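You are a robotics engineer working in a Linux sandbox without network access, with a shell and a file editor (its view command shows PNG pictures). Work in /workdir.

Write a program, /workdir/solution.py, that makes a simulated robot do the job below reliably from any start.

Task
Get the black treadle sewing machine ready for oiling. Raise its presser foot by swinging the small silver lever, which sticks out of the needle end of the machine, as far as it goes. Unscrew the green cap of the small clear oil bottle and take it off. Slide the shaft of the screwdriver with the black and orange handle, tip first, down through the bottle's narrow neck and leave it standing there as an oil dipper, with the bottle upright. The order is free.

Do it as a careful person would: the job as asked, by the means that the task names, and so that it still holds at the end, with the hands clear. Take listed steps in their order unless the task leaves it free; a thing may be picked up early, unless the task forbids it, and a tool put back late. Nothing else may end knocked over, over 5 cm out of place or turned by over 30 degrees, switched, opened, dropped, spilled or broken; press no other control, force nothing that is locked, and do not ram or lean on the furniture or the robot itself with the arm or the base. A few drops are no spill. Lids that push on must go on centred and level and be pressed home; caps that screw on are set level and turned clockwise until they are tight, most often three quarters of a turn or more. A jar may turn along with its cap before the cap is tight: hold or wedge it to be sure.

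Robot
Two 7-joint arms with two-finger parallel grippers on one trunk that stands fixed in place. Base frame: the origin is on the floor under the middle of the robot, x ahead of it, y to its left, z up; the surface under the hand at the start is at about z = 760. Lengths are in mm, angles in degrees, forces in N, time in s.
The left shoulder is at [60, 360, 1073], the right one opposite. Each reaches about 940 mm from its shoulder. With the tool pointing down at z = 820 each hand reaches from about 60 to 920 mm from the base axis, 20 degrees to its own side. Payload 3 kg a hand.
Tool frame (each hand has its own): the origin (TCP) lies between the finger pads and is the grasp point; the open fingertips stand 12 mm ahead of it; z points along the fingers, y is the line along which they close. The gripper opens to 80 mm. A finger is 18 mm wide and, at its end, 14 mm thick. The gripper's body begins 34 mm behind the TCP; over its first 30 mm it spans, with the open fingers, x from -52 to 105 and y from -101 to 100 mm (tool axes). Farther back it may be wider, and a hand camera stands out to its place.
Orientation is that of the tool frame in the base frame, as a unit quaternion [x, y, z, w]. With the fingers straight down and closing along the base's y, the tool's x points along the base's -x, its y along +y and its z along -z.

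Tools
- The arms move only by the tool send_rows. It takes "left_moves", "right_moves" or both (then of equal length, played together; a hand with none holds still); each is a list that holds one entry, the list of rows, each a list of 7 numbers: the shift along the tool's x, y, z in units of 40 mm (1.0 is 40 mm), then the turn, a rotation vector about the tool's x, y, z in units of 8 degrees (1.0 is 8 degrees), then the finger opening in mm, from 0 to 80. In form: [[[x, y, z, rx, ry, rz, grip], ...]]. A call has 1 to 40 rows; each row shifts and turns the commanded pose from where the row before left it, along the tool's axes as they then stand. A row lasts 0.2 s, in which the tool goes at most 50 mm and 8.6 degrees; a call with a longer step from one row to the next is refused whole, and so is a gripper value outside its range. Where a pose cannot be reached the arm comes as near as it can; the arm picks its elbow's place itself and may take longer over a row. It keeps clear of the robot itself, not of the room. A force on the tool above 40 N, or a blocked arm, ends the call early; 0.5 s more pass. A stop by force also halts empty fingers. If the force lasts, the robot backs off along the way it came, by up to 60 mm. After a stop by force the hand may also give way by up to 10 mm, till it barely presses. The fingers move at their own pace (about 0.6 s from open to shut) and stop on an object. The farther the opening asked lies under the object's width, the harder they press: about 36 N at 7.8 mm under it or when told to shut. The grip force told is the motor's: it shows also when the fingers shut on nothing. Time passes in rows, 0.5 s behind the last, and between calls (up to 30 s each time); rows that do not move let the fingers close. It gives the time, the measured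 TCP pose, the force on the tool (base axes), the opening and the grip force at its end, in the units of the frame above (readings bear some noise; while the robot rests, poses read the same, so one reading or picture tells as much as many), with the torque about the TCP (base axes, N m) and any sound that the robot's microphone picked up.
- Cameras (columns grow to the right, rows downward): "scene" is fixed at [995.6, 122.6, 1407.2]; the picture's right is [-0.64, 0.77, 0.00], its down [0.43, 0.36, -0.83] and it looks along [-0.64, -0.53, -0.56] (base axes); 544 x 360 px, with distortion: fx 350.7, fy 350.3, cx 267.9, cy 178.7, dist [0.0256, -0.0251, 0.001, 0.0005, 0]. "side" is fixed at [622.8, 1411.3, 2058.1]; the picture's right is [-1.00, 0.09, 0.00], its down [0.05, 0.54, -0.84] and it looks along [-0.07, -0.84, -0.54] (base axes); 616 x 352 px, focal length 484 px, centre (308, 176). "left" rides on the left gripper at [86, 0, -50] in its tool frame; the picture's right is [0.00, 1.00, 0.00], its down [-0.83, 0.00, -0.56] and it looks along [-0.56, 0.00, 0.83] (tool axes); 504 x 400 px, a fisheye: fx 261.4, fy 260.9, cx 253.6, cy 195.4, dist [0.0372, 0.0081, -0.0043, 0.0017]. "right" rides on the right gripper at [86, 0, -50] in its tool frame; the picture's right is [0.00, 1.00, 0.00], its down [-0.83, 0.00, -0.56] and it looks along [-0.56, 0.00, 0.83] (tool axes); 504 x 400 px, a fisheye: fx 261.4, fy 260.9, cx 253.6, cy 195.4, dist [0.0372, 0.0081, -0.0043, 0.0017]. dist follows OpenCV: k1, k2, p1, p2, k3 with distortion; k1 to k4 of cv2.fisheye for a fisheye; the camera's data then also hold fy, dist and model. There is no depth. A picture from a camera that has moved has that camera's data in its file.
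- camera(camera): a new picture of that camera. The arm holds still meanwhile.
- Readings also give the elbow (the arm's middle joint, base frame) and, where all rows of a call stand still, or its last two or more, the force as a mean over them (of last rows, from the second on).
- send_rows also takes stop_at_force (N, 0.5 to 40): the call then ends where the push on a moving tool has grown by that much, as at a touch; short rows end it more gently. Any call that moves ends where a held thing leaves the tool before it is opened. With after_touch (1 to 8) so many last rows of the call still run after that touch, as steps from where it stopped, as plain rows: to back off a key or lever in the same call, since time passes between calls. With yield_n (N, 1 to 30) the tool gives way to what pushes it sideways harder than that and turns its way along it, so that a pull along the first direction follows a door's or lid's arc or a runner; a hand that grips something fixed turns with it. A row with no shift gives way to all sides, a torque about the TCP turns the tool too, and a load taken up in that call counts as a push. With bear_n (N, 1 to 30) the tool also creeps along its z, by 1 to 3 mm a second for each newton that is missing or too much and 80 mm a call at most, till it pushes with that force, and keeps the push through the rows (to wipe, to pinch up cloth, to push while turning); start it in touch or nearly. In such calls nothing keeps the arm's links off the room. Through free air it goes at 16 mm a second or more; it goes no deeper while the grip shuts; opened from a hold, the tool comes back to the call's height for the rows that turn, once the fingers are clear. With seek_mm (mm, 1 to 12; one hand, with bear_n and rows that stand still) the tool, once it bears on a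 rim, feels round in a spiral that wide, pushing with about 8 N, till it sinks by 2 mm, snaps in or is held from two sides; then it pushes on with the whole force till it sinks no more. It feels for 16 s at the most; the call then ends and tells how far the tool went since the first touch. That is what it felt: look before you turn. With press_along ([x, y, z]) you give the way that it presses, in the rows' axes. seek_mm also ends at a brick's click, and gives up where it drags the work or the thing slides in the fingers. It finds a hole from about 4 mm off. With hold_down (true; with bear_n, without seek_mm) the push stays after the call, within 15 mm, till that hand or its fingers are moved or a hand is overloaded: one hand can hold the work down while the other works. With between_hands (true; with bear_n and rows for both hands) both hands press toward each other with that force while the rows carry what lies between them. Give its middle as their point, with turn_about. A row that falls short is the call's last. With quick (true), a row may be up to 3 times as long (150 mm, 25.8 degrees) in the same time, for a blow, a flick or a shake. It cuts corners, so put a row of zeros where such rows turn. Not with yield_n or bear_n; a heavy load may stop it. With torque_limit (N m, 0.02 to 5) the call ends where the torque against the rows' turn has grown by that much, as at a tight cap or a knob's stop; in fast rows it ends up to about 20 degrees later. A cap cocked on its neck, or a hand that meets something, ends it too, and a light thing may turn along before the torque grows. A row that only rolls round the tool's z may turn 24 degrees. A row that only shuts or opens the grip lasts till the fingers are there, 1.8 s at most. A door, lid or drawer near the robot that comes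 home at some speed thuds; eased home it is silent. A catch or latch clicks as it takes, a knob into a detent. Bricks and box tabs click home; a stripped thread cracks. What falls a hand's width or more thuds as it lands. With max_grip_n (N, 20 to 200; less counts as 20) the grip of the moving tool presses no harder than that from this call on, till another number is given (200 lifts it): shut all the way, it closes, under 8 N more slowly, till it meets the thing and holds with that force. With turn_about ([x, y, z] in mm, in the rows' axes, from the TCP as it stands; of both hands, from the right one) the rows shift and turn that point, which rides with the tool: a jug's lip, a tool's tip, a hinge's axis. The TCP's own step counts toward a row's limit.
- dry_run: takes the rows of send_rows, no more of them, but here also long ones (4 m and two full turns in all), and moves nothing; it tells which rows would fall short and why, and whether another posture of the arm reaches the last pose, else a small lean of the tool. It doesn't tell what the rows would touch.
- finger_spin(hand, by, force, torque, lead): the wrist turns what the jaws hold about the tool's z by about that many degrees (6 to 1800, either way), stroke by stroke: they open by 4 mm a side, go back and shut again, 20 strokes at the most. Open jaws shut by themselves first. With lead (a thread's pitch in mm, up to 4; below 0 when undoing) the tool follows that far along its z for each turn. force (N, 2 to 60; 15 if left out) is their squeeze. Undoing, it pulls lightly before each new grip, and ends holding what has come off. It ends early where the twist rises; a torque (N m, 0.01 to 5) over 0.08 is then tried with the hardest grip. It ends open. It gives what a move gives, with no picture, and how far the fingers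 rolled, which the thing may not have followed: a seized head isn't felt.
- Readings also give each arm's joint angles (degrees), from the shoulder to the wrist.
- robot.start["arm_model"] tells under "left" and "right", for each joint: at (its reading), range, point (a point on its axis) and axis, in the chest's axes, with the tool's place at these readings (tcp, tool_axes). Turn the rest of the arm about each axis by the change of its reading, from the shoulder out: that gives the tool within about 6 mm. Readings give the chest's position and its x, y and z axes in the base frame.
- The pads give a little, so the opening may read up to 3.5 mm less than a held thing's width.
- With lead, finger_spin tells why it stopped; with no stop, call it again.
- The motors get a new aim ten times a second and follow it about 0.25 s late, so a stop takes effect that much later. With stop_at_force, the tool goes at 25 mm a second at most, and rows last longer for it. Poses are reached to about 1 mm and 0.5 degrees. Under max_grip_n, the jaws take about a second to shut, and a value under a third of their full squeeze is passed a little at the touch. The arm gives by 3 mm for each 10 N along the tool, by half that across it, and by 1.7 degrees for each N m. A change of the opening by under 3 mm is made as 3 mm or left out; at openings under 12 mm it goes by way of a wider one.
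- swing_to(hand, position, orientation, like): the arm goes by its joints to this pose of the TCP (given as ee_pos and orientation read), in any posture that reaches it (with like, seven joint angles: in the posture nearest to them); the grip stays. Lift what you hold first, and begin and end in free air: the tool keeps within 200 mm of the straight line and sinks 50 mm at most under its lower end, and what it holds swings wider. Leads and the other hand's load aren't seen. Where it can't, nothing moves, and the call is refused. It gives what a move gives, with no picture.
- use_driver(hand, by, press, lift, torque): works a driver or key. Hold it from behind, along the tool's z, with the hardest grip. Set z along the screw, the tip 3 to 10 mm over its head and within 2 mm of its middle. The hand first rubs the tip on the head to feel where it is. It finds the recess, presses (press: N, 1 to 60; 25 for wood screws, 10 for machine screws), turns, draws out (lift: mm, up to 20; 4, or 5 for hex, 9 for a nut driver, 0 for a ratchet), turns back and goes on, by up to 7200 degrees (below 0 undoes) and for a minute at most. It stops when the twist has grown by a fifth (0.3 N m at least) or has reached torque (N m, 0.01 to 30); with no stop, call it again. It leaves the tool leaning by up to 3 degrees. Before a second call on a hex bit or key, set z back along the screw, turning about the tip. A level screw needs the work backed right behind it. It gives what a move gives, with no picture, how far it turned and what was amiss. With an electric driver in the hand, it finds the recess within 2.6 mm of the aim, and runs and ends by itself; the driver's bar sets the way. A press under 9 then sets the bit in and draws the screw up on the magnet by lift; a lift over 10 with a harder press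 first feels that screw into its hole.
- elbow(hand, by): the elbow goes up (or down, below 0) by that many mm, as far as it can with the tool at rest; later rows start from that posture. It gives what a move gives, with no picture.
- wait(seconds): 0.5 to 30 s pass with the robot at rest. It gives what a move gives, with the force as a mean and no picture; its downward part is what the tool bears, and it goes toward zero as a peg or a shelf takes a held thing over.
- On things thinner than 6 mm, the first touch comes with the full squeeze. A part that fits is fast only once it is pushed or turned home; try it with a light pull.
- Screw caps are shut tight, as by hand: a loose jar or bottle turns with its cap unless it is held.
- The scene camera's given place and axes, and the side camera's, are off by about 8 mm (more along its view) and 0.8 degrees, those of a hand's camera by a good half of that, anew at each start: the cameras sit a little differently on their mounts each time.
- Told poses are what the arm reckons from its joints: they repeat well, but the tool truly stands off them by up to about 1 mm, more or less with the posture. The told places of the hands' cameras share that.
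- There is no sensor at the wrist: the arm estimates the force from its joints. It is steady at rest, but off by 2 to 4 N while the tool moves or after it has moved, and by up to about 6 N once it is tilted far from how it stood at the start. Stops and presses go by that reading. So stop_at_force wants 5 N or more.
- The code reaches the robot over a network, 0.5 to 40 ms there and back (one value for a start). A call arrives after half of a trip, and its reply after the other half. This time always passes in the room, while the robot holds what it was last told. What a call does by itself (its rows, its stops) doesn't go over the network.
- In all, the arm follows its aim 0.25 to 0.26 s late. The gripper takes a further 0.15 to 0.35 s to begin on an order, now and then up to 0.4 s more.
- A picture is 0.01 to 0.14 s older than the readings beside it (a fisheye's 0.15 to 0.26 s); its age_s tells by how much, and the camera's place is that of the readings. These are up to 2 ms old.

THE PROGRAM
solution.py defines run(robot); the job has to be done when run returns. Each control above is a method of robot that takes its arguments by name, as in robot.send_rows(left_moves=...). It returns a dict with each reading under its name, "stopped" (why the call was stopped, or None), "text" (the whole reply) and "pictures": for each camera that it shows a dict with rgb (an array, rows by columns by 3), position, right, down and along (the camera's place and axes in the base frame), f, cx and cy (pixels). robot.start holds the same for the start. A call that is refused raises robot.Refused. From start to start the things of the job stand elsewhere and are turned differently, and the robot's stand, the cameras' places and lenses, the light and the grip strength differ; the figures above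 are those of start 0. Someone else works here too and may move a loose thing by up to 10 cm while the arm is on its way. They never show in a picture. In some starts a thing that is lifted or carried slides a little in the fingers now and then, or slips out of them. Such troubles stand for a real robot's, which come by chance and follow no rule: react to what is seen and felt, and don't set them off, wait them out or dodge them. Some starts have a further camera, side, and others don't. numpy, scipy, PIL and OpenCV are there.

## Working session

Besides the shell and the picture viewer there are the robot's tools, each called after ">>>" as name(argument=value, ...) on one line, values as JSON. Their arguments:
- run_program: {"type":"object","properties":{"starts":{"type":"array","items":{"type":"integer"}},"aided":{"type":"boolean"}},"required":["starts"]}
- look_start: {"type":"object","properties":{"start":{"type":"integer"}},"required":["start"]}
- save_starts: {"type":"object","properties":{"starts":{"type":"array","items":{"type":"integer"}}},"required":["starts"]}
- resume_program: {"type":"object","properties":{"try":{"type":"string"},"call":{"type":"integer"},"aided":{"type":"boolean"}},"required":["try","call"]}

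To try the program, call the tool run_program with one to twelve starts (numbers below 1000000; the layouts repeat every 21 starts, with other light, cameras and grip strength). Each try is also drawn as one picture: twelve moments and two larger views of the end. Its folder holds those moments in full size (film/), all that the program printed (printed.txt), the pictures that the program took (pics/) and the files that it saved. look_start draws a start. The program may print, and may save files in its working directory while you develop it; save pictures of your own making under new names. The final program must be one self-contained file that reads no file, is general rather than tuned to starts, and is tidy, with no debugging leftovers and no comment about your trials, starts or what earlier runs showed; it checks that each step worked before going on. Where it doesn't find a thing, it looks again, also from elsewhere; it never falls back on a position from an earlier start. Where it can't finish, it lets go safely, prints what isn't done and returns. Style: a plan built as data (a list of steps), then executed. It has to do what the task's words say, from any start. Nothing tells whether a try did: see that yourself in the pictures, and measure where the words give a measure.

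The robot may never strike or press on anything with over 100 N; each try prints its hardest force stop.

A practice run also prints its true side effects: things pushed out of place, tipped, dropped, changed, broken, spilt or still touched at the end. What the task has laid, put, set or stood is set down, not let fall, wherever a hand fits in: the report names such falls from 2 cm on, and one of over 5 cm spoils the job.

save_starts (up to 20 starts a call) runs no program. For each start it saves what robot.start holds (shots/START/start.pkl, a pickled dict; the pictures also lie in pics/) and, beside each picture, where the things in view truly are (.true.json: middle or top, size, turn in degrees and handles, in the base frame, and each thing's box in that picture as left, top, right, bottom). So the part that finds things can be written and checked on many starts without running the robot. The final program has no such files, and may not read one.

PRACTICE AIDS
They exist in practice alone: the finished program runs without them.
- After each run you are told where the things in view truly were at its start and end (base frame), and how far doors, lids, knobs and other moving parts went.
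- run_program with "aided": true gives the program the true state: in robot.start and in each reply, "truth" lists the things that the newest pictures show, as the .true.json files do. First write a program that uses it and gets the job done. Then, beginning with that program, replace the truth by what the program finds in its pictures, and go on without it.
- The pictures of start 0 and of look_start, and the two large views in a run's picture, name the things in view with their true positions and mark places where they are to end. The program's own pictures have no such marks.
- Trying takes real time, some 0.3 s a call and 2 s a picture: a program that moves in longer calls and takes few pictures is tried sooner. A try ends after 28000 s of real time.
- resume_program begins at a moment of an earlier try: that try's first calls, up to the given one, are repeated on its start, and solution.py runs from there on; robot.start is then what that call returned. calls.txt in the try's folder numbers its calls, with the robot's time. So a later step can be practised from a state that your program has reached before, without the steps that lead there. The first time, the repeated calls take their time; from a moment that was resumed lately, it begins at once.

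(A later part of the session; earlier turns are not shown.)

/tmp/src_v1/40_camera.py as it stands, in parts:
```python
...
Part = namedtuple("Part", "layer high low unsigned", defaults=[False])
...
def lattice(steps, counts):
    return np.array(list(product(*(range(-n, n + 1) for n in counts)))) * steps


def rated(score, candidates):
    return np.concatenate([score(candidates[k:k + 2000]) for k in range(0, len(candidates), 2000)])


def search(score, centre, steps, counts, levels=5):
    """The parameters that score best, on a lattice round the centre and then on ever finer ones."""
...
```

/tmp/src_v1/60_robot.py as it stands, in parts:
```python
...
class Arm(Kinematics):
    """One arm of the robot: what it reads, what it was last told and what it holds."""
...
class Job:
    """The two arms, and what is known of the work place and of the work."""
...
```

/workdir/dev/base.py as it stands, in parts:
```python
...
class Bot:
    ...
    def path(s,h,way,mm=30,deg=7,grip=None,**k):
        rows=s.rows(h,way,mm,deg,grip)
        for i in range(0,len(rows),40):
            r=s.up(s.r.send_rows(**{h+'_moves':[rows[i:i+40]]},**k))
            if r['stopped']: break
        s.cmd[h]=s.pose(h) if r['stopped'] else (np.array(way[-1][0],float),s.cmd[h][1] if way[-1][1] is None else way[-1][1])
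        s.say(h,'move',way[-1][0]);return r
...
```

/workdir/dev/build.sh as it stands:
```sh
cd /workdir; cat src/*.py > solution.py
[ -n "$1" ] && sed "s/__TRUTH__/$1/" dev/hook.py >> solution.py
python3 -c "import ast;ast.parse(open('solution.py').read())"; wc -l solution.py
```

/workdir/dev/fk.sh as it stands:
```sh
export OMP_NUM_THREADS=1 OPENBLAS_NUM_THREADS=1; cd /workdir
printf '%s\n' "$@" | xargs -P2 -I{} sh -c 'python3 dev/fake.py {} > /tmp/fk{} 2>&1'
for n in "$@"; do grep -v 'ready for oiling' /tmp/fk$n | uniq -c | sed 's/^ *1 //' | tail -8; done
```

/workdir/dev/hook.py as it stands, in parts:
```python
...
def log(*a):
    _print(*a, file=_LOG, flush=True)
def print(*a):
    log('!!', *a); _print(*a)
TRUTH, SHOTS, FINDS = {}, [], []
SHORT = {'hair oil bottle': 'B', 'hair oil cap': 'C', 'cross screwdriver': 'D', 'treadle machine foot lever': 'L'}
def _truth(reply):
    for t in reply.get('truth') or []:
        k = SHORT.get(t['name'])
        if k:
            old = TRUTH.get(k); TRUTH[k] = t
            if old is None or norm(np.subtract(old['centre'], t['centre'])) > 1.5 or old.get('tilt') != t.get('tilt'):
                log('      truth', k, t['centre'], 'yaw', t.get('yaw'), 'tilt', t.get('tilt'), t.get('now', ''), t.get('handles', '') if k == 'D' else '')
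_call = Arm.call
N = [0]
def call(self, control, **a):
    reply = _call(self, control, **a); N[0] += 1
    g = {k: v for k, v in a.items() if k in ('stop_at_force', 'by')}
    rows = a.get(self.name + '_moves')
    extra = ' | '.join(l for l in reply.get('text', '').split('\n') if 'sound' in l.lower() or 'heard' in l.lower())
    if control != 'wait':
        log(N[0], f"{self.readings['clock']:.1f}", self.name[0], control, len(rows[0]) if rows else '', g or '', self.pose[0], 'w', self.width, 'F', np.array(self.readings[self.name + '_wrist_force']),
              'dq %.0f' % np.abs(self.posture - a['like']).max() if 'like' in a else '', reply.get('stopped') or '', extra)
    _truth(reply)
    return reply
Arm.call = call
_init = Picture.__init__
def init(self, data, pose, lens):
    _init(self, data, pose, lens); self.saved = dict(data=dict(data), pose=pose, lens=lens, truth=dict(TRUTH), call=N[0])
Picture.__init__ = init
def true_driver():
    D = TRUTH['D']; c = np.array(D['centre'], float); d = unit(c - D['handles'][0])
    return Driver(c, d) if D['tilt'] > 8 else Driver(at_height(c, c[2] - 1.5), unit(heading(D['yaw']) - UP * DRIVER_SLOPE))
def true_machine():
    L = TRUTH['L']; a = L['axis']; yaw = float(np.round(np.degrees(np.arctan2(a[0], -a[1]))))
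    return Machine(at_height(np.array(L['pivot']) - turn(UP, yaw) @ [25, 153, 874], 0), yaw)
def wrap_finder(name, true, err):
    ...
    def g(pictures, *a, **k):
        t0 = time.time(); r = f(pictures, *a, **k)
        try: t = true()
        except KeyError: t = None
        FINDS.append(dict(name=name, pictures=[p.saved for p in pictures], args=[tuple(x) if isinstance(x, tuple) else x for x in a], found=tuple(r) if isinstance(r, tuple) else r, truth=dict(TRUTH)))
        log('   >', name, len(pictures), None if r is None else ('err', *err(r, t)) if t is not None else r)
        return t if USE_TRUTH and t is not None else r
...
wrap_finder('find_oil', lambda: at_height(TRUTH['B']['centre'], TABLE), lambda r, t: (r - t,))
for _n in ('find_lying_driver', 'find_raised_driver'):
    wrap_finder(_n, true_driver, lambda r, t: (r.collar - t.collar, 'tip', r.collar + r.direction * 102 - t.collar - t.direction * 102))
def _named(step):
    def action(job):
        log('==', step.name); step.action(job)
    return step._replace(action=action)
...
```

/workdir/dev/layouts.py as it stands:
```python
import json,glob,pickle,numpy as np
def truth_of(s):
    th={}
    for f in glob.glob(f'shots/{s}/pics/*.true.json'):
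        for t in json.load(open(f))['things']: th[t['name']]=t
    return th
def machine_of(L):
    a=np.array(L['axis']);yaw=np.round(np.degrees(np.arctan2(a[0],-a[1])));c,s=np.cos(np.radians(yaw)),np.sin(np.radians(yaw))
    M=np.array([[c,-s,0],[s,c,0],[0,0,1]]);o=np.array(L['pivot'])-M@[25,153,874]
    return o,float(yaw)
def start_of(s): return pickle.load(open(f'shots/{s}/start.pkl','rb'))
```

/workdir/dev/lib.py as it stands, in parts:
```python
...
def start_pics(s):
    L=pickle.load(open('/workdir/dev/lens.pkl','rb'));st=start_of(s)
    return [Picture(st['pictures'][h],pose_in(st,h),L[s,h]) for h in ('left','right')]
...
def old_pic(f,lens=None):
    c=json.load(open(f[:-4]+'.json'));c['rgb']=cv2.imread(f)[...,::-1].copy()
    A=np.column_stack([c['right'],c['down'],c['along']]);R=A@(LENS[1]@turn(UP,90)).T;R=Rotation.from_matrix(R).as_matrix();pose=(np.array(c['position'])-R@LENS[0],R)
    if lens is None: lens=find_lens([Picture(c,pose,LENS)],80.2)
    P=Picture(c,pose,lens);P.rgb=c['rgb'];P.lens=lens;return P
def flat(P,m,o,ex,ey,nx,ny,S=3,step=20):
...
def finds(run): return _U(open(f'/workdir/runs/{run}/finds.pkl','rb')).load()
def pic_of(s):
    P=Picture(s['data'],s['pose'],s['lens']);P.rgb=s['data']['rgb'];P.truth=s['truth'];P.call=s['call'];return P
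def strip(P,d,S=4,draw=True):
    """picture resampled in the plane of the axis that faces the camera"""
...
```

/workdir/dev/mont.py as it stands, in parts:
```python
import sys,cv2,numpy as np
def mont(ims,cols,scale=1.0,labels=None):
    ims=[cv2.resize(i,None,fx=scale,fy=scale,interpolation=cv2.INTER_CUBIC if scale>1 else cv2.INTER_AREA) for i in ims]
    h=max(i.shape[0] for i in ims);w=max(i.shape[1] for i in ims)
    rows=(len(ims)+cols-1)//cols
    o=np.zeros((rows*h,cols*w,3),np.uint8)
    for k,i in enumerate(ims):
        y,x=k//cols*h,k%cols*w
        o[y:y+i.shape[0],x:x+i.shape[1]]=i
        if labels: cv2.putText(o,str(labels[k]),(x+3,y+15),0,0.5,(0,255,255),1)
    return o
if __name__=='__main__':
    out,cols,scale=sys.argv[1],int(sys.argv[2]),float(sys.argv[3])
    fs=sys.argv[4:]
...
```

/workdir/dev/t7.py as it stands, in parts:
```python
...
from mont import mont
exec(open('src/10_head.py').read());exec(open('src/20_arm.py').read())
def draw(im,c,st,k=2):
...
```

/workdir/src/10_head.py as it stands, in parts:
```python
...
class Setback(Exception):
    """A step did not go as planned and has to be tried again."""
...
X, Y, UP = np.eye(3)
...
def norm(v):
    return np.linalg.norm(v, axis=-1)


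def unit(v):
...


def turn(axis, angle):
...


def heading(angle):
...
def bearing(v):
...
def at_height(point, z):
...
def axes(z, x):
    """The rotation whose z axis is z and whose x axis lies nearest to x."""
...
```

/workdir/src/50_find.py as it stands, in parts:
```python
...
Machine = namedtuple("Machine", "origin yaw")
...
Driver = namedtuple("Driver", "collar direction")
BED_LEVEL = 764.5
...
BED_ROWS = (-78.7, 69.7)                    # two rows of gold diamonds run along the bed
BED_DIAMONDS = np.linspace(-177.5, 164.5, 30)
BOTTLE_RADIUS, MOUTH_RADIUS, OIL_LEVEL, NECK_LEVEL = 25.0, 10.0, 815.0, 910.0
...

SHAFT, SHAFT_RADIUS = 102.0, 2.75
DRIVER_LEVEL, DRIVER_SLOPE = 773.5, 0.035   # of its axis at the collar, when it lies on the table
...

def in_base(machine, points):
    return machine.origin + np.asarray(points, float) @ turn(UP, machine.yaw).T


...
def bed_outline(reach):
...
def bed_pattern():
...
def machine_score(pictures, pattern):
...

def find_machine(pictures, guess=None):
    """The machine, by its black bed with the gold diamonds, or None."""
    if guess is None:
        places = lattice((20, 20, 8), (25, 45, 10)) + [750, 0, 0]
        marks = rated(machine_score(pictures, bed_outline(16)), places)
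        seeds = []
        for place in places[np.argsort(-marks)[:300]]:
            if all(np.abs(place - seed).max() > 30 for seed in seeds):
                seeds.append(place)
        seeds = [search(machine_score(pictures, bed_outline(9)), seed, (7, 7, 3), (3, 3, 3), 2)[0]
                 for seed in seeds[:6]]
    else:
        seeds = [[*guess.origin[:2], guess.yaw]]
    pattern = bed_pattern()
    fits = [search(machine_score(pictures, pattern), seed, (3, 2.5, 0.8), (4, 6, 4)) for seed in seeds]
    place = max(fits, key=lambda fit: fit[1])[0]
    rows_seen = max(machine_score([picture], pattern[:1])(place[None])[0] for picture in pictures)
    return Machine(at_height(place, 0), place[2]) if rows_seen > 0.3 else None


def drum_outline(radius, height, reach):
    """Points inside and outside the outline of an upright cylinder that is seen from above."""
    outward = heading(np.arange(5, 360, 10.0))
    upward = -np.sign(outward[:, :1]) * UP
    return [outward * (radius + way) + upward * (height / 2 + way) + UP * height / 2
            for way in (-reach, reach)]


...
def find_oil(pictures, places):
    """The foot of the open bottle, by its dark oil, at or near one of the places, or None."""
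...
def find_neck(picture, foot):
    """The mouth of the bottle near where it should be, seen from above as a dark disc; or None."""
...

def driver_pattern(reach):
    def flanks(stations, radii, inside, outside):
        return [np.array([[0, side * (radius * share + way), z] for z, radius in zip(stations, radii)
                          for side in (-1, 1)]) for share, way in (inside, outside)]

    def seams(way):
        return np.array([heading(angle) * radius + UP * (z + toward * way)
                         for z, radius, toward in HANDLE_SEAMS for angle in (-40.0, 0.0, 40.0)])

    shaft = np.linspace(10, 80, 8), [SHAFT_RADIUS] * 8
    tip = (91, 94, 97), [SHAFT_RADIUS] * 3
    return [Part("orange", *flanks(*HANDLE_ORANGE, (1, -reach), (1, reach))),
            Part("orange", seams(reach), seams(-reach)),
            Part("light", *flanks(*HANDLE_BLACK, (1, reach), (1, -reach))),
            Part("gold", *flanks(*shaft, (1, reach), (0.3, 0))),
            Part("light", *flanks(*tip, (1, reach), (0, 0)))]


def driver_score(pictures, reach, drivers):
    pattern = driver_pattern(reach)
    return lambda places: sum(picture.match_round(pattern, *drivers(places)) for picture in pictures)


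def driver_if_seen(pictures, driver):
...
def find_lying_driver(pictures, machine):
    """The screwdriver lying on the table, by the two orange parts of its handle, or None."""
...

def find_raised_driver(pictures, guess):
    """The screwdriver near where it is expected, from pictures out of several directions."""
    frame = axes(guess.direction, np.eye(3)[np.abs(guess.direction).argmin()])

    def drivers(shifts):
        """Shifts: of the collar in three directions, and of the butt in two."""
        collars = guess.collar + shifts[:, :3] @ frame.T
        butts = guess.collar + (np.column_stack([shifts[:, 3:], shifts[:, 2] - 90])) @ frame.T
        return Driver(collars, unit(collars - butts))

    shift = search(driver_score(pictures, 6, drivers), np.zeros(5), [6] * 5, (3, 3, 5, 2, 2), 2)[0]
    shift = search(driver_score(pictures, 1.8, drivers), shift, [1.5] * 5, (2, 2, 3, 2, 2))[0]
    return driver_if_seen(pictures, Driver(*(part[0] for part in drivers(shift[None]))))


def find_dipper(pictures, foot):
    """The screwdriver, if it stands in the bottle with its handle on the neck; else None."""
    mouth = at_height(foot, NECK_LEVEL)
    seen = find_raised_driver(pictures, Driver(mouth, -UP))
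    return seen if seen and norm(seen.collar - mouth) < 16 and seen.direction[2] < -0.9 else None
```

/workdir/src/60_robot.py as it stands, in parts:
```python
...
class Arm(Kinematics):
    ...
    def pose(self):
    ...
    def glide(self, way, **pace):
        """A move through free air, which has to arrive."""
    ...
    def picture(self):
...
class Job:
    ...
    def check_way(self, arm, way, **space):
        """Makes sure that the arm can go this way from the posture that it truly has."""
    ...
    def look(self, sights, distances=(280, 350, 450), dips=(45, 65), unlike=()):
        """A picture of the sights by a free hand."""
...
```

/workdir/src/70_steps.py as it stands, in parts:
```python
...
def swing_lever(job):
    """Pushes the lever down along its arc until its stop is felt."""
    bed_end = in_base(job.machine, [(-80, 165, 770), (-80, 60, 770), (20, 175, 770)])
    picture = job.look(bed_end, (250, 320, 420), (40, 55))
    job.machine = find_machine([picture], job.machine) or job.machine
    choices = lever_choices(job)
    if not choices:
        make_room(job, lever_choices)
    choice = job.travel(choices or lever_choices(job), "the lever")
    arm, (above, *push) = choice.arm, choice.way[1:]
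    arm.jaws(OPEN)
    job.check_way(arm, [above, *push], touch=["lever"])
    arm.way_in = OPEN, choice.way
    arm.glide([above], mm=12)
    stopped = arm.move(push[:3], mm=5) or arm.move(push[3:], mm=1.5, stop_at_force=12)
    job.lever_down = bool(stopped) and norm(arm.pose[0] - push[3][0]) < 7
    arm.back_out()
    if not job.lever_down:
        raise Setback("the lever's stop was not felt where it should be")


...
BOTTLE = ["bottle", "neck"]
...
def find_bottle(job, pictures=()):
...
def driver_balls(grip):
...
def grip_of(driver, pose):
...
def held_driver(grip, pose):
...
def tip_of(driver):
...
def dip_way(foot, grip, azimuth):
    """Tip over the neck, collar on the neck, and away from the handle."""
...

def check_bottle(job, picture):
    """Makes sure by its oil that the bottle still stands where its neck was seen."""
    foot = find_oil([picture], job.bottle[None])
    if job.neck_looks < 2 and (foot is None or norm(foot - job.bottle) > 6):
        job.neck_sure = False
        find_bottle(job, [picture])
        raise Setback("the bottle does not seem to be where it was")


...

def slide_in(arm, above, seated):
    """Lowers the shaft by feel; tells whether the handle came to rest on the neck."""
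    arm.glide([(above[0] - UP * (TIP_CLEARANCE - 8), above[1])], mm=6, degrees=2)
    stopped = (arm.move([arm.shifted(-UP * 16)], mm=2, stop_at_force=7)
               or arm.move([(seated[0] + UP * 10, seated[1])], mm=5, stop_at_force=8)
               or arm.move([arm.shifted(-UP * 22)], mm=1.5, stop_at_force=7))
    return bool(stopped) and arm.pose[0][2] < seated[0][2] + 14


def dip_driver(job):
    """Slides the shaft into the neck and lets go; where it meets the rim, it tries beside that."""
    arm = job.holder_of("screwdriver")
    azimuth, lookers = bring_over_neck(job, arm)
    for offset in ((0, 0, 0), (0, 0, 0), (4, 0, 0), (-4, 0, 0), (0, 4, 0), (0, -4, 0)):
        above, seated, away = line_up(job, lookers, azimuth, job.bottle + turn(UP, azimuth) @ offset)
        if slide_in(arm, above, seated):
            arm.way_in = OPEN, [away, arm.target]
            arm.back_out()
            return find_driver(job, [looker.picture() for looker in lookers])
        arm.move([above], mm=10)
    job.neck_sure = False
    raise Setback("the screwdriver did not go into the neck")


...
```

View /workdir/view/a.png

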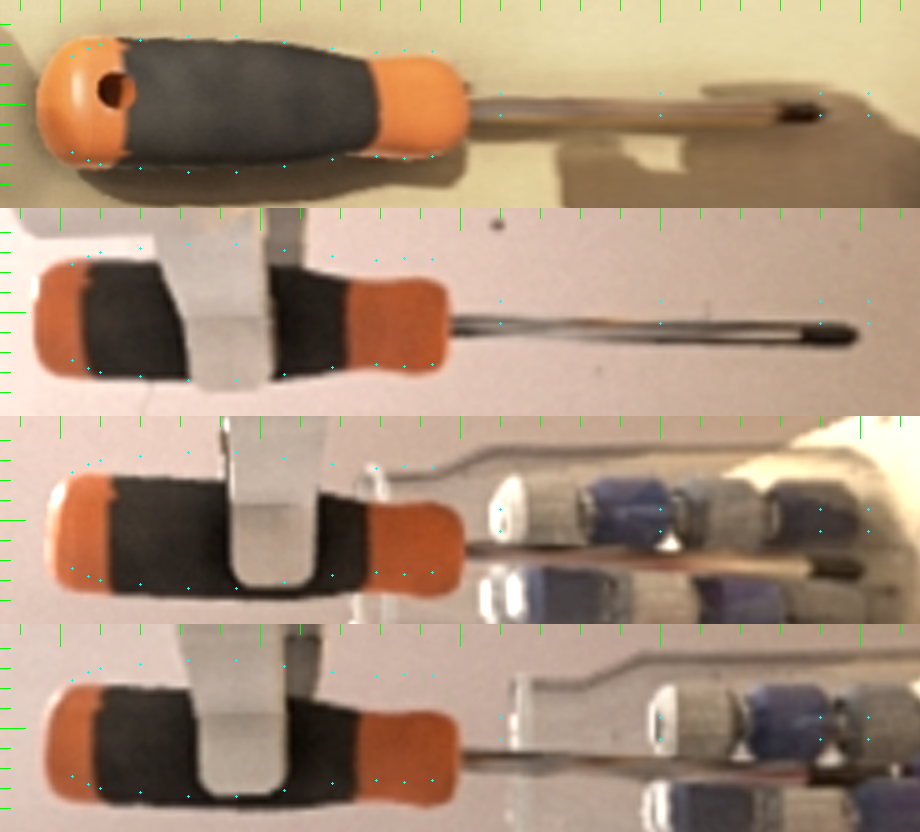

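```bash
cd /workdir && cat > dev/sub.py <<'E'
def sub(f,a,b,n=1):
    s=open(f).read(); assert a in s,(f,a); open(f,'w').write(s.replace(a,b,n))
def span(f,a,b,new):
    s=open(f).read(); i=s.index(a); j=s.index(b,i+1) if b else len(s); open(f,'w').write(s[:i]+new+s[j:])
H='src/10_head.py';A='src/20_arm.py';L='src/30_plan.py';C='src/40_camera.py';F='src/50_find.py';R='src/60_robot.py';S='src/70_steps.py';P='src/80_run.py'
E
python3 - <<'E'
exec(open('dev/sub.py').read())
span(F,"SHAFT, SHAFT_RADIUS =","def in_base",'''SHAFT, SHAFT_RADIUS = 102.0, 2.8
DRIVER_LEVEL, DRIVER_SLOPE = 771.0, 0.07    # of its axis at the collar, when it lies on the table
# Along the screwdriver from the collar: where the handle is orange and black, and its radius.
HANDLE_ORANGE = ((-98, -95, -92, -21, -14, -7), (13.7, 14.9, 15.4, 11.2, 12.1, 11.8))
HANDLE_BLACK = ((-80, -68, -56, -44, -32), (15.4, 15.4, 15.3, 14.2, 12.0))
HANDLE_SEAMS = ((-104, 0.0, 1), (-89, 15.4, -1), (-26, 11.0, 1), (0, 5.0, -1))


''')
span(F,"def driver_pattern(reach):","def driver_score",'''def driver_pattern(reach):
    """The orange outline, the seams of the colours, the black outline, the shaft and its tip."""
    def flanks(stations, radii, *ways):
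        return [np.array([[0, side * max(radius + way, 0), z] for z, radius in zip(stations, radii)
                          for side in (-1, 1)]) for way in ways]

    def seams(way):
        return np.array([heading(angle) * radius + UP * (z + toward * way)
                         for z, radius, toward in HANDLE_SEAMS for angle in (-40.0, 0.0, 40.0)])

    shaft = np.linspace(8, 80, 10), [SHAFT_RADIUS] * 10
    beside, within = flanks((90, 93, 96), [SHAFT_RADIUS] * 3, reach, -reach)
    return [Part("orange", *flanks(*HANDLE_ORANGE, -reach, reach)),
            Part("orange", seams(reach), seams(-reach)),
            Part("light", *flanks(*HANDLE_BLACK, reach, -reach)),
            Part("light", *flanks(*shaft, reach, -reach), unsigned=True),
            Part("light", np.vstack([beside, UP * (SHAFT + reach)]),
                 np.vstack([within, UP * (SHAFT - reach - 1)]))]


''')
span(F,"def find_raised_driver","def find_dipper",'''def find_raised_driver(pictures, guess):
    """The screwdriver near where it is expected, from pictures out of several directions."""
    frame = axes(guess.direction, np.eye(3)[np.abs(guess.direction).argmin()])

    def drivers(shifts):
        """Shifts: of the handle's middle in three directions, and of the tip from there in two."""
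        middles = guess.collar + (shifts[:, :3] - UP * 50) @ frame.T
        directions = unit(np.column_stack([shifts[:, 3:], np.full(len(shifts), 150)]) @ frame.T)
        return Driver(middles + directions * 50, directions)

    def score(reach):
        seen = driver_score(pictures, reach, drivers)
        return lambda shifts: seen(shifts) - 0.002 * norm(shifts)

    shift = search(score(5), np.zeros(5), (5, 5, 6, 12, 12), (2, 2, 4, 3, 3), 2)[0]
    shift = search(score(2.5), shift, (2, 2, 2, 4, 4), (2, 2, 2, 2, 2), 2)[0]
    shift = search(score(1.3), shift, (0.8, 0.8, 1, 1.6, 1.6), (2, 2, 1, 2, 2), 3)[0]
    return driver_if_seen(pictures, Driver(*(part[0] for part in drivers(shift[None]))))


''')
span(S,"def check_bottle(","def slide_in",'''def seen_aside(job, picture):
    """How far to the side the picture shows the bottle; a large shift means that it was moved."""
    foot = find_oil([picture], job.bottle[None])
    if foot is not None and norm(foot - job.bottle) < 7:
        aside = unit(np.cross(UP, job.bottle - picture.eye))
        return aside * (aside @ (foot - job.bottle))
    if job.neck_looks > 1:
        return np.zeros(3)
    job.neck_sure = False
    find_bottle(job, [picture])
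    raise Setback("the bottle does not seem to be where it was")


def line_up(job, lookers, azimuth, offset):
    """Corrects the hand till the pictures show the shaft over the neck; returns the way in."""
    arm = lookers[0]
    for _ in range(5):
        pictures = [looker.picture() for looker in lookers]
        foot = job.bottle + offset + sum(seen_aside(job, picture) for picture in pictures[1:])
        seen = find_raised_driver(pictures, held_driver(job.grip, arm.pose))
        if seen is None:
            raise Setback("the screwdriver is not to be seen in the hand")
        job.grip = grip_of(seen, arm.pose)
        arm.load, way = driver_balls(job.grip), dip_way(foot, job.grip, azimuth)
        job.check_way(arm, way, touch=BOTTLE)
        if max(norm((point - foot)[:2]) for point in (tip_of(seen), seen.collar)) < 4:
            return way
        arm.glide(way[:1], mm=10, degrees=3)
    raise Setback("the tip does not stay over the neck")


''')
sub(S,"line_up(job, lookers, azimuth, job.bottle + turn(UP, azimuth) @ offset)","line_up(job, lookers, azimuth, turn(UP, azimuth) @ offset)")
E
cat > dev/t20.py <<'E'
from lib import *
F=finds('012_start2')
ims=[]
f=F[-3];P=pic_of(f['pictures'][0]);m=Machine(np.array([835,-305,0.]),0.);d=find_lying_driver([P],m);ims.append(strip(P,d));print(d.collar,bearing(d.direction))
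for f in F[-2:]:
    Ps=[pic_of(s) for s in f['pictures']];t=time.time();d=find_raised_driver(Ps,Driver(*f['args'][0]));print(d.collar,tip_of(d),time.time()-t)
    for P in Ps[::1 if f is F[-1] else 2]:
        ims.append(strip(P,d));print(' oil',find_oil([P],np.array([[665.5,-185.3,760]])))
cv2.imwrite('view/a.png',np.vstack(ims))
for f in sorted(glob.glob('runs/013_start2/pics/*right.png')):
    P=old_pic(f,F[-3]['pictures'][0]['lens']);print(P.eye,find_neck(P,np.array([660,-180,760.])),find_oil([P],np.array([[665.5,-185.3,760]])))
E
python3 dev/t20.py; export OMP_NUM_THREADS=1; (python3 dev/t12.py 0 20 > /tmp/a & python3 dev/t12.py 20 40 > /tmp/b; wait; cat /tmp/a /tmp/b | cut -c1-130)
```

```text
[727.   14.  770.1] 88.27499999999999
[ 668.  -188.3 1036.4] [ 669.6 -189.2  934.4] 0.31086182594299316
 oil [ 662.  -190.6  760. ]
[ 673.  -186.4 1033.4] [ 677.9 -186.5  931.5] 0.31893253326416016
 oil [ 666.7 -188.2  760. ]
 oil [ 665.6 -188.4  760. ]
[ 670.4 -180.7 1042.5] [ 666.9 -185.9  910. ] [ 670.1 -184.3  760. ]
[ 610.6 -235.2 1019.2] None [ 664.8 -194.2  760. ]
[ 728.2 -287.9  967.9] None None
0 M [-2.7 -8.8] -0.5 [0.25, 0.45] cap [-2.4 -2.3] oil [-1.9 -2.2] drv [-2.3 -1.1] -1.7 1.3 0.2
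1 M [-5.6 -4.4] -0.3 [0.36, 0.26] cap [ 1.4 -4.3] oil [ 0.9 -3.3] drv [1.2 2.6] -1.3 1.3 0.3
2 M [-1.9  9.7] 0.1 [0.24, 0.32] cap [ 0.2 -1.2] oil [-0.9 -1.5] drv [ 2.  -0.1] -1.0 1.2 0.4
3 M [-3.2 -1.6] -0.4 [0.33, 0.37] cap [-2.  -2.8] oil [-0.6 -1.7] drv [-0.9  0.8] 0.1 1.3 0.2
4 M [-4.4 -0.6] -0.3 [0.38, 0.4] cap [-2.9 -0.9] oil [-1.7  0.4] drv [ 2.  -1.2] 0.1 1.2 0.2
5 M [-9.4  2.4] -0.3 [0.39, 0.26] cap [-2.8 -1.7] oil [-3.3 -2.5] drv [-4.7 -0.1] -0.7 1.2 0.3
6 M None None None cap [ 0.4 -2.8] oil [77.1 72. ] drv [6.1 1.7] -0.3 1.2 0.7
7 M [-3.8 -0.6] -0.2 [0.3, 0.36] cap [-2.3 -1.1] oil [-1.4 -1.8] drv [-0.7 -1.4] -0.7 1.2 0.6
8 M [-6.9 10.3] 0.6 [0.36, 0.27] cap [-1.2 -0.8] oil [-0.9 -0.1] drv [1.6 1.9] -0.2 1.1 0.2
9 M None None None cap [ 3.2 -1.4] oil [ 3.6 -1.5] drv None None 1.1 0.4
10 M [-5.2  0.5] -0.2 [0.36, 0.29] cap [-3.2 -0.7] oil [-2.5 -0.9] drv [ 2.  -2.4] -0.5 1.0 0.2
11 M None None None cap [-1.8 -0.5] oil [-1.6  0.9] drv [-2. -3.] -0.1 1.1 0.8
12 M [-3.1  0.6] -0.1 [0.33, 0.49] cap [-0.6  1.1] oil [ 79.  -53.4] drv [ 0.  -0.5] -0.8 1.1 0.3
13 M [-2.9  1.2] -0.0 [0.35, 0.34] cap [-1.5 -1.3] oil [-0.4 -0.1] drv [0.2 0.3] -0.2 1.2 0.3
14 M [-1.9 -1.9] 0.4 [0.41, 0.2] cap [-2.3 -1.4] oil [-0.1 -1.2] drv [-0.3 -0.4] 0.2 1.0 0.2
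15 M [-2.1  7.7] -0.2 [0.45, 0.44] cap [-0.8 -1.2] oil [0.2 0.1] drv [0.  1.8] -0.4 1.2 0.2
16 M [-4.9 -3.9] 0.3 [0.42, 0.29] cap [-1.4 -0.1] oil [-1.2  0.1] drv [1.4 2.1] -0.8 1.1 0.2
17 M [ 1.8 -0.8] -0.2 [0.29, 0.34] cap [ 1.8 -2.6] oil [ 2.9 -1.5] drv [ 4.2 -3.3] -0.7 1.1 0.1
18 M [-1.   7.4] -0.2 [0.39, 0.34] cap [ 2.  -1.1] oil [ 2.  -1.8] drv [3.  1.5] 0.9 1.1 0.2
19 M [-0.1  2.2] 0.1 [0.27, 0.52] cap [-0.1 -0.2] oil [ 0.4 -0.2] drv [ 1.4 -0.2] 0.1 1.1 0.3
20 M None None None cap [-0.9 -1.5] oil [ 0.5 -0.2] drv [-1.3  0.4] -0.4 1.3 0.2
21 M [-2.8 -0.6] 0.2 [0.19, 0.46] cap [-1.7 -1.1] oil [-2.6 -1.1] drv [-1.   1.8] -0.6 1.2 0.3
22 M [1.4 2.3] 0.1 [0.36, 0.28] cap [2.9 0.4] oil [3.  1.7] drv [-2.  -2.2] -0.5 1.2 0.4
23 M [-3.2  9.3] -0.0 [0.34, 0.27] cap [-0.8 -0.1] oil [-0.4  1.9] drv [2.9 1.5] -0.4 1.3 0.4
24 M [-4.2  1.3] 0.1 [0.3, 0.57] cap [-1.1 -1. ] oil [-1.  -0.8] drv [ 3.3 -0.3] -0.2 1.2 0.2
25 M [-1.4  4.2] 0.0 [0.3, 0.35] cap [-0.6 -0.2] oil [ -17.4 -113.3] drv [-1.3  1.2] 0.3 1.2 0.3
26 M None None None cap [ 0.3 -2.1] oil [ 0.6 -3.2] drv [-1.1 -3.1] -0.4 1.2 0.2
27 M None None None cap [3.8 1.5] oil [3.5 3.2] drv None None 1.2 0.7
28 M [-3.4  2.3] 0.0 [0.48, 0.27] cap [-0.6  0.3] oil [ 0.  -0.4] drv [0.1 1. ] 0.2 1.1 0.2
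29 M [-8.   7.7] 0.2 [0.13, 0.35] cap [-4.8 -2.1] oil [-4.9 -2.8] drv [0.9 4.1] -0.9 1.0 0.7
30 M None None None cap [-2.7 -1.5] oil [-3.  -0.6] drv None None 1.1 0.4
31 M None None None cap [-0.1 -2.7] oil [ 0.4 -2. ] drv [1.3 0.6] -0.5 1.2 0.2
32 M None None None cap [-4.8 -2.1] oil [-4.5 -2.4] drv [-0.   1.9] -0.2 1.2 0.4
33 M [-3.   0.1] 0.1 [0.42, 0.42] cap [-1.1  0. ] oil [ 75.5 -57.7] drv [ 0.8 -0.1] -0.3 1.2 0.1
34 M None None None cap [-5.6 -2.7] oil [-4.2 -2.2] drv [-1.4  5.4] -0.8 1.0 0.6
35 M [2.6 2.6] 0.3 [0.32, 0.29] cap [ 0.9 -1. ] oil [ 5.1 -0.3] drv [5.8 0.2] 0.4 1.1 0.3
36 M [-1.   0.5] 0.0 [0.4, 0.33] cap [-0.5 -1.7] oil [-0.6 -1.8] drv [ 0.6 -0.8] -0.4 1.1 0.2
37 M None None None cap [-1.8 -2. ] oil [-1.2 -2.1] drv [-0.3  2.7] -1.2 1.1 0.3
38 M None None None cap [-1.1  0.2] oil [-1.3  0.5] drv [0.7 0.7] -0.6 1.1 0.3
39 M [-4.7  6.1] -0.4 [0.34, 0.24] cap [-2.6  5.6] oil [-2.3 -1.8] drv [ 1.  -4.6] -3.5 1.1 0.3
```

View /workdir/view/a.png

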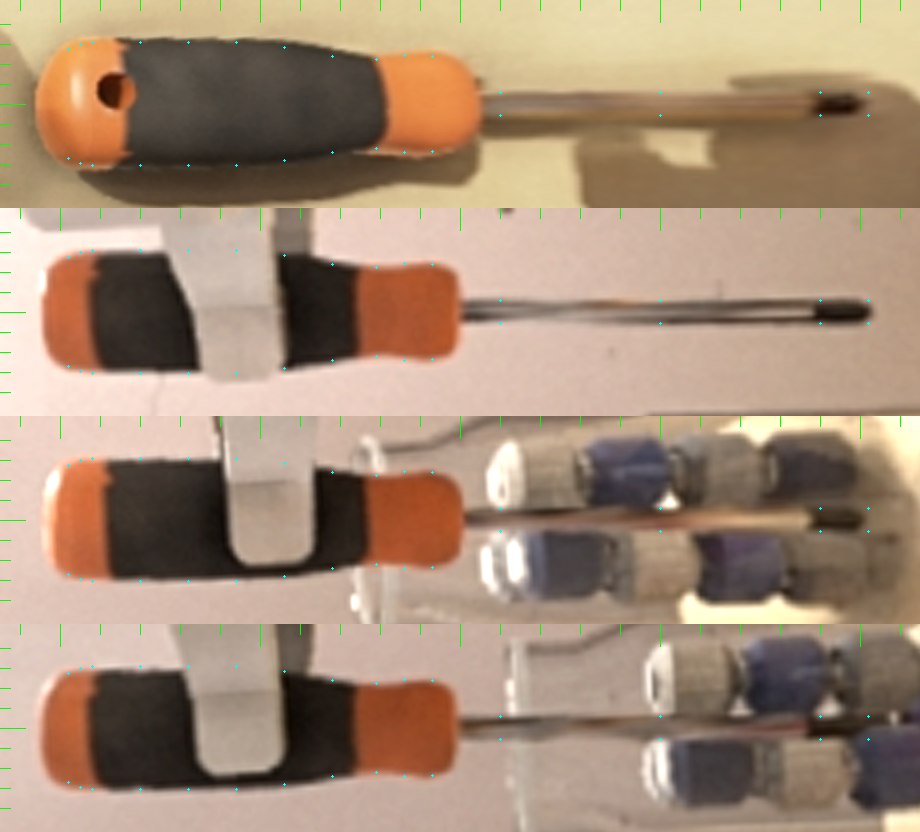

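```bash
cd /workdir && python3 - <<'E'
exec(open('dev/sub.py').read())
span(F,"def find_machine(","def drum_outline",'''def find_machine(pictures, guess=None):
    """The machine, by its black bed with the gold diamonds, or None. A guess asks for a near view."""
    if guess is None:
        places = lattice((20, 20, 8), (25, 45, 10)) + [750, 0, 0]
        marks = rated(machine_score(pictures, bed_outline(16)), places)
        seeds = []
        for place in places[np.argsort(-marks)[:300]]:
            if all(np.abs(place - seed).max() > 30 for seed in seeds):
                seeds.append(place)
        seeds = [search(machine_score(pictures, bed_outline(9)), seed, (7, 7, 3), (3, 3, 3), 2)[0]
                 for seed in seeds[:6]]
    else:
        seeds = [[*guess.origin[:2], guess.yaw]]
    pattern = bed_pattern()
    score = machine_score(pictures, pattern)
    place = max((search(score, seed, (3, 2.5, 0.8), (6, 8, 4)) for seed in seeds),
                key=lambda fit: fit[1])[0]
    rows_seen = max(machine_score([picture], pattern[:1])(place[None])[0] for picture in pictures)
    clear = rows_seen > (0.12 if guess is None else 0.25)
    return Machine(at_height(place, 0), place[2]) if clear else None


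''')
span(S,"def seen_aside(","    if job.neck_looks > 1",'''def seen_aside(job, picture):
    """How far to the side the picture shows the bottle; a large shift means that it was moved."""
    foot = find_oil([picture], job.bottle[None])
    if foot is not None:
        aside = unit(np.cross(UP, job.bottle - picture.eye))
        shift = aside * (aside @ (foot - job.bottle))
        if norm(shift) < 5 and norm(foot - job.bottle) < 10:
            return shift
''')
sub(S,"""    picture = job.look(bed_end, (250, 320, 420), (40, 55))
    job.machine = find_machine([picture], job.machine) or job.machine
""","""    directions = []
    for _ in range(3):
        picture = job.look(bed_end, (250, 320, 420), (40, 55), directions)
        directions.append(picture.axes[:, 2])
        machine = find_machine([picture], job.machine)
        if machine is not None:
            job.machine = machine
            break
    else:
        raise Setback("the machine's bed is not to be seen from near")
""")
E
cat > dev/t21.py <<'E'
from lib import *
for s in range(int(sys.argv[1]),int(sys.argv[2])):
    P=start_pics(s);T=truth_of(s);o,yaw=machine_of(T['treadle machine foot lever']);M=turn(UP,yaw)
    m=find_machine(P);mt=Machine(at_height(o,0),yaw)
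    print(s,m and ((in_base(m,[25,153,0])-in_base(mt,[25,153,0]))@M)[:2].round().astype(int),m and round(m.yaw-yaw,1),m and round(max(float(machine_score([p],bed_pattern()[:1])(np.array([[*m.origin[:2],m.yaw]]))[0]) for p in P),2),end=' | ')
E
export OMP_NUM_THREADS=1; (python3 dev/t21.py 0 20 > /tmp/a & python3 dev/t21.py 20 40 > /tmp/b; wait; cat /tmp/a /tmp/b)
```

```text
0 [-3 -9] -0.5 0.45 | 1 [-6 -4] -0.3 0.36 | 2 [-2 10] 0.1 0.32 | 3 [-3 -2] -0.4 0.37 | 4 [-4 -1] -0.3 0.4 | 5 [-9  2] -0.3 0.39 | 6 [-5 -1] -0.4 0.19 | 7 [-4 -1] -0.2 0.36 | 8 [-7 10] 0.6 0.36 | 9 [-1 -1] -0.1 0.24 | 10 [-5  1] -0.2 0.36 | 11 [-7  3] 0.3 0.22 | 12 [-3  1] -0.1 0.49 | 13 [-3  1] -0.0 0.35 | 14 [-2 -2] 0.4 0.41 | 15 [-2  8] -0.2 0.45 | 16 [-5 -4] 0.3 0.42 | 17 [ 2 -1] -0.2 0.34 | 18 [-1  7] -0.2 0.39 | 19 [0 2] 0.1 0.52 | 20 [-2 -1] -0.4 0.29 | 21 [-3 -1] 0.2 0.46 | 22 [1 2] 0.1 0.36 | 23 [-3  9] -0.0 0.34 | 24 [-4  1] 0.1 0.57 | 25 [-3  3] -0.1 0.41 | 26 [-6  0] 0.2 0.28 | 27 [4 5] 0.1 0.21 | 28 [-3  2] 0.0 0.48 | 29 [-8  8] 0.2 0.35 | 30 [-6 12] -1.3 0.18 | 31 [-1 -1] -0.4 0.37 | 32 [-9  7] 0.2 0.24 | 33 [-3  0] 0.1 0.42 | 34 [-7  0] -0.2 0.35 | 35 [3 3] 0.3 0.32 | 36 [-1  1] 0.0 0.4 | 37 [-5 -2] -0.1 0.35 | 38 None None None | 39 [-5  6] -0.4 0.34 | 
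```

```bash
cd /workdir && python3 - <<'E'
exec(open('dev/sub.py').read())
K='dev/hook.py'
span(K,"def _truth(reply):","_init = Picture",'''def _truth(reply):
    for t in reply.get('truth') or []:
        k = SHORT.get(t['name'], t['name'])
        if k == 'thread cop' or 'centre' not in t: continue
        old = TRUTH.get(k); TRUTH[k] = t
        if (old is None and len(k) == 1) or (old is not None and (norm(np.subtract(old['centre'], t['centre'])) > 1.5 or old.get('tilt') != t.get('tilt'))):
            log('      truth', k, t['centre'], 'yaw', t.get('yaw'), 'tilt', t.get('tilt'), t.get('now', ''), t.get('handles', '') if k == 'D' else '')
_call = Arm.call
N = [0]; T0 = time.time(); HELD = {}
def call(self, control, **a):
    try:
        return _call(self, control, **a)
    finally:
        r = self.readings; N[0] += 1
        g = {k: v for k, v in a.items() if k in ('stop_at_force', 'by')}
        rows = a.get(self.name + '_moves')
        if self.holds == 'screwdriver': HELD['z'] = self.pose[1][:, 2]
        if control != 'wait':
            log(N[0], f"{r['clock']:.1f}", f"R{time.time() - T0:.0f}", self.name[0], control[:5], len(rows[0]) if rows else '', g.get('stop_at_force', ''), self.pose[0], 'w', self.width, 'F', np.array(r[self.name + '_wrist_force']),
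                'dq %.0f' % np.abs(self.posture - a['like']).max() if 'like' in a else '', (r.get('stopped') or '')[:90] if control != 'camera' else '', ' '.join(l for l in r.get('text', '').split('\\n') if 'heard' in l.lower()))
        _truth(r); r.pop('truth', None); r.pop('stopped', None)
Arm.call = call
''')
span(K,"def true_driver():","def true_machine",'''def true_driver():
    D = TRUTH['D']; c = np.array(D['centre'], float); h = np.array(D['handles'][0], float)
    if c[2] < 800: return Driver(at_height(c, DRIVER_LEVEL), unit(at_height(unit(c - h), 0) - UP * DRIVER_SLOPE))
    c = c + HELD.get('z', 0) * 3.9
    return Driver(c, unit(c - h))
''')
sub(K,"for _n in (","wrap_finder('find_neck', lambda: at_height(TRUTH['B']['centre'], NECK_LEVEL), lambda r, t: (r - t,))\nfor _n in (")
sub(K,"""pictures=[p.saved for p in pictures]""","pictures=[p.saved for p in (pictures if isinstance(pictures, list) else [pictures])]")
sub(K,"name, len(pictures), None","name, len(FINDS) - 1, None")
sub(K,"def _named(step):","""_travel = Job.travel
def travel(job, choices, purpose):
    log('   travel', purpose, len(choices), 'best', int(max([c.merit for c in choices], default=0)))
    return _travel(job, choices, purpose)
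Job.travel = travel
def _named(step):""")
E
sh dev/build.sh False; python3 - <<'E'
import sys;sys.path.insert(0,'dev')
from lib import *
cv2.imwrite('view/a.png',mont([cv2.imread(f) for f in sorted(glob.glob('shots/38/pics/*.png')) if 'left' in f or 'right' in f],2))
E
SLIPS="{'c':12}" sh dev/fk.sh 2 8;SLIPS="{'d':8}" sh dev/fk.sh 2 8
```

```text
1759 solution.py
lay the cap down: the cap slipped out of the right hand
2 lever:l64/361 bottl:l79/15 cap:r61/2 screw:l80/17 bottl:l108>2 W d253,a85,p15 calls 89 pics 12 deg 852 t 15
lay the cap down: the cap slipped out of the right hand
8 lever:r67/820 bottl:l81/15 cap:r60/2 screw:r89/17 bottl:r113>5 W d259,a75,p0 calls 100 pics 12 deg 1276 t 20
stand the screwdriver in the bottle: the screwdriver slipped out of the left hand
2 lever:l64/361 bottl:l79/15 cap:r61/2 ace f:r52>8 screw:l89/17 screw:l80/16 bottl:l102>1 W d259,a85,p0 calls 107 pics 14 deg 1011 t 22
stand the screwdriver in the bottle: the screwdriver slipped out of the right hand
8 lever:r67/820 bottl:l81/15 cap:r60/2 ace f:r67>69 screw:r94/18 screw:r91/18 bottl:r114>5 W d259,a75,p0 calls 117 pics 14 deg 1368 t 29
```

View /workdir/view/a.png

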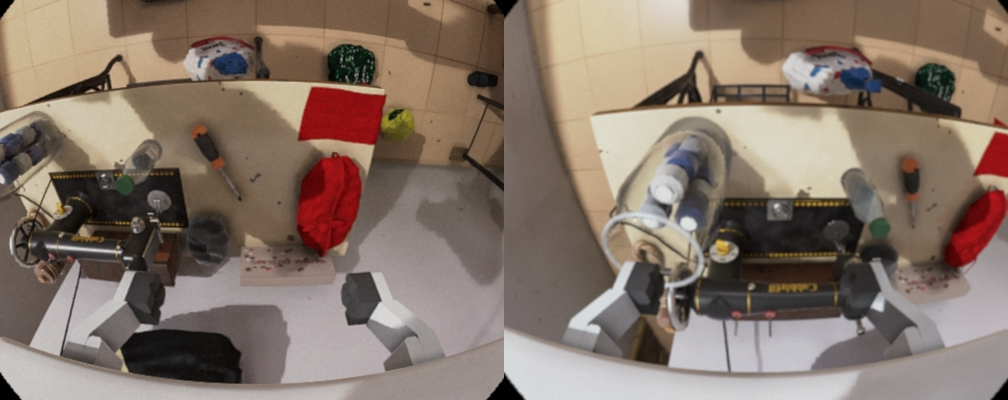

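```bash
cd /workdir && cat > dev/t22.py <<'E'
from lib import *
def coarse():
    line=np.array(list(product(BED_ROWS[:1],BED_DIAMONDS[2:-1:3],[BED_LEVEL])))
    inner=np.array(list(product((-55,),np.linspace(-170,160,8),[BED_LEVEL])))
    return bed_outline(16)
for s in range(int(sys.argv[1]),int(sys.argv[2])):
    P=start_pics(s);T=truth_of(s);o,yaw=machine_of(T['treadle machine foot lever']);t=np.array([*o[:2],yaw])
    places = lattice((20, 20, 8), (25, 45, 10)) + [750, 0, 0]
    marks = rated(machine_score(P, bed_outline(16)), places)
    seeds = []
    for place in places[np.argsort(-marks)[:3000]]:
        if all(np.abs(place - seed).max() > 30 for seed in seeds): seeds.append(place)
        if len(seeds)>=30: break
    fits=[search(machine_score(P, bed_outline(9)), seed, (7, 7, 3), (3, 3, 3), 2) for seed in seeds]
    fits=[search(machine_score(P, bed_outline(4)), f[0], (3, 3, 1.2), (3, 3, 3), 2) for f in fits]
    ok=[np.abs(f[0]-t).max()<15 for f in fits];order=np.argsort([-f[1] for f in fits])
    print(s,ok.index(True) if any(ok) else None,[ok[i] for i in order].index(True) if any(ok) else None,end=' | ')
E
export OMP_NUM_THREADS=1; (python3 dev/t22.py 0 20 > /tmp/a & python3 dev/t22.py 20 40 > /tmp/b; wait; cat /tmp/a /tmp/b)
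```

```text
0 0 0 | 1 0 0 | 2 0 0 | 3 0 0 | 4 0 0 | 5 0 0 | 6 0 0 | 7 0 0 | 8 0 0 | 9 1 0 | 10 0 0 | 11 0 0 | 12 0 0 | 13 0 0 | 14 0 1 | 15 0 0 | 16 0 0 | 17 0 0 | 18 0 0 | 19 0 0 | 20 0 0 | 21 0 0 | 22 0 0 | 23 0 0 | 24 0 0 | 25 0 0 | 26 0 0 | 27 0 0 | 28 0 0 | 29 0 0 | 30 1 0 | 31 None None | 32 0 0 | 33 0 0 | 34 1 0 | 35 0 0 | 36 0 0 | 37 0 0 | 38 0 0 | 39 0 0 | 
```

```bash
cd /workdir && cat > dev/t22.py <<'E'
from lib import *
ims=[]
for s in (38,31,30):
    P=start_pics(s);T=truth_of(s);o,yaw=machine_of(T['treadle machine foot lever']);t=np.array([*o[:2],yaw])
    pat=bed_pattern();pl,sc=search(machine_score(P,pat),t,(3, 2.5, 0.8), (6, 8, 4))
    print(s,pl-t,round(sc,2),[[round(float(machine_score([p],[q])(pl[None])[0]),2) for q in pat] for p in P])
    st=start_of(s)
    for p,h in zip(P,('left','right')):
        p.rgb=st['pictures'][h]['rgb'];ims.append(flat(p,Machine(at_height(o,0),yaw),(-120,-220,BED_LEVEL),Y,X,440,230,S=1,step=500))
cv2.imwrite('view/a.png',mont(ims,2,1.2))
E
python3 dev/t22.py
```

```text
38 [-4.3  1.7 -0.5] 0.9 [[0.3, 0.17, 0.66, 0.87], [0.3, 0.14, 0.6, 0.57]]
31 [-2.6 -0.8 -0.4] 0.95 [[0.37, 0.05, 0.77, 0.46], [0.37, 0.18, 0.86, 0.76]]
30 [-16.3   2.3  -1.1] 0.52 [[0.11, 0.0, 0.35, 0.39], [0.18, 0.15, 0.73, 0.18]]
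```

View /workdir/view/a.png

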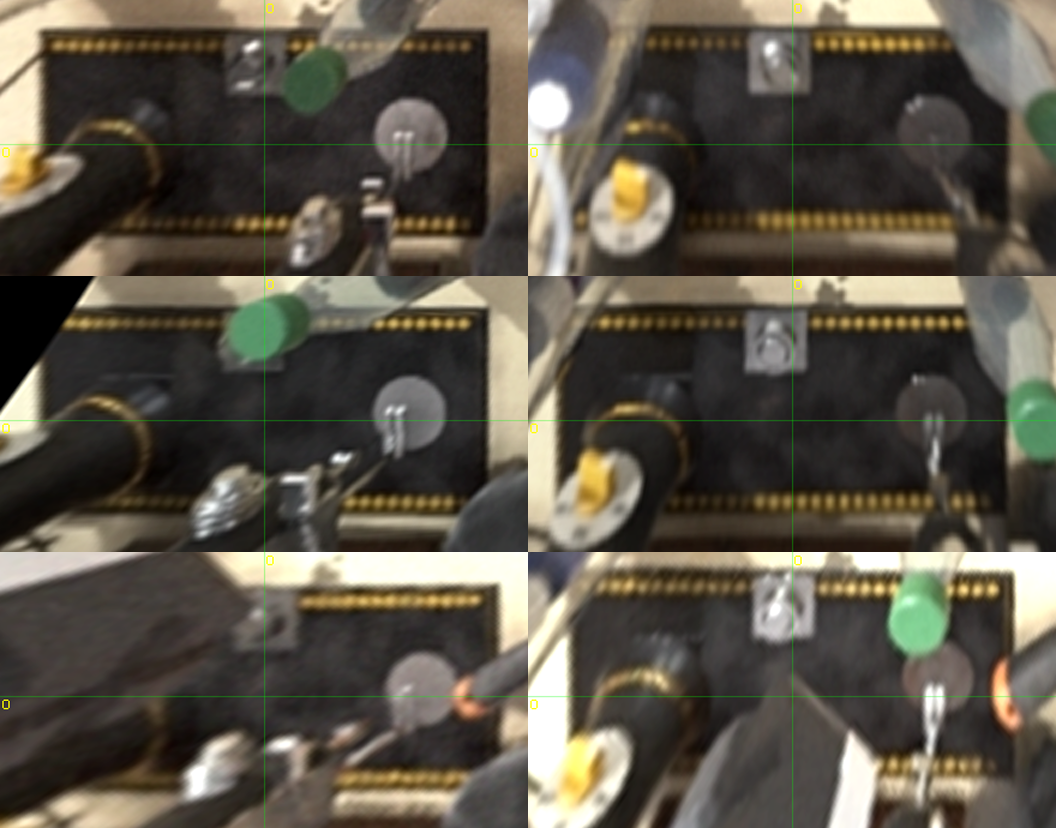

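```bash
cd /workdir && python3 - <<'E'
exec(open('dev/sub.py').read())
sub(F,"""        seeds = [search(machine_score(pictures, bed_outline(9)), seed, (7, 7, 3), (3, 3, 3), 2)[0]
                 for seed in seeds[:6]]
""","""        for reach in (9, 5):
            outline = machine_score(pictures, bed_outline(reach))
            seeds = [search(outline, seed, np.multiply((0.8, 0.8, 0.3), reach), (3, 3, 3), 2)[0]
                     for seed in seeds[:6]]
""")
E
export OMP_NUM_THREADS=1; (python3 dev/t21.py 0 20 > /tmp/a & python3 dev/t21.py 20 40 > /tmp/b; wait; cat /tmp/a /tmp/b); sh dev/build.sh False
```

```text
0 [-3 -9] -0.5 0.45 | 1 [-6 -4] -0.1 0.35 | 2 [-2 10] 0.1 0.32 | 3 [-3 -1] -0.4 0.37 | 4 [-4 -1] -0.3 0.4 | 5 [-9  2] -0.2 0.39 | 6 [-4 -1] -0.5 0.19 | 7 [-4 -1] -0.2 0.36 | 8 [-7 10] 0.6 0.36 | 9 [-1 -1] -0.2 0.24 | 10 [-5  0] -0.2 0.36 | 11 [-6  2] 0.2 0.22 | 12 [-3  0] -0.2 0.49 | 13 [-3  1] -0.0 0.35 | 14 [-2 -2] 0.4 0.4 | 15 [-2  8] -0.2 0.45 | 16 [-5 -4] 0.2 0.42 | 17 [ 2 -1] -0.2 0.34 | 18 [-1  8] -0.0 0.39 | 19 [0 2] 0.1 0.52 | 20 [-2 -1] -0.4 0.29 | 21 [-3 -1] 0.2 0.48 | 22 [1 2] 0.1 0.36 | 23 [-3  9] -0.1 0.33 | 24 [-4  1] 0.0 0.57 | 25 [-3  3] -0.0 0.41 | 26 [-6  0] 0.1 0.28 | 27 [4 5] 0.0 0.21 | 28 [-4  2] 0.1 0.48 | 29 [-8  8] 0.2 0.35 | 30 [-6 12] -1.3 0.18 | 31 [-2 -1] -0.3 0.38 | 32 [-21   2] 3.2 0.17 | 33 [-3  0] -0.1 0.43 | 34 [-7  0] -0.2 0.35 | 35 [3 3] 0.3 0.32 | 36 [-1  1] 0.1 0.39 | 37 [-4 -2] -0.2 0.35 | 38 [-3  1] -0.5 0.3 | 39 [-5  6] -0.3 0.34 | 1761 solution.py
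```

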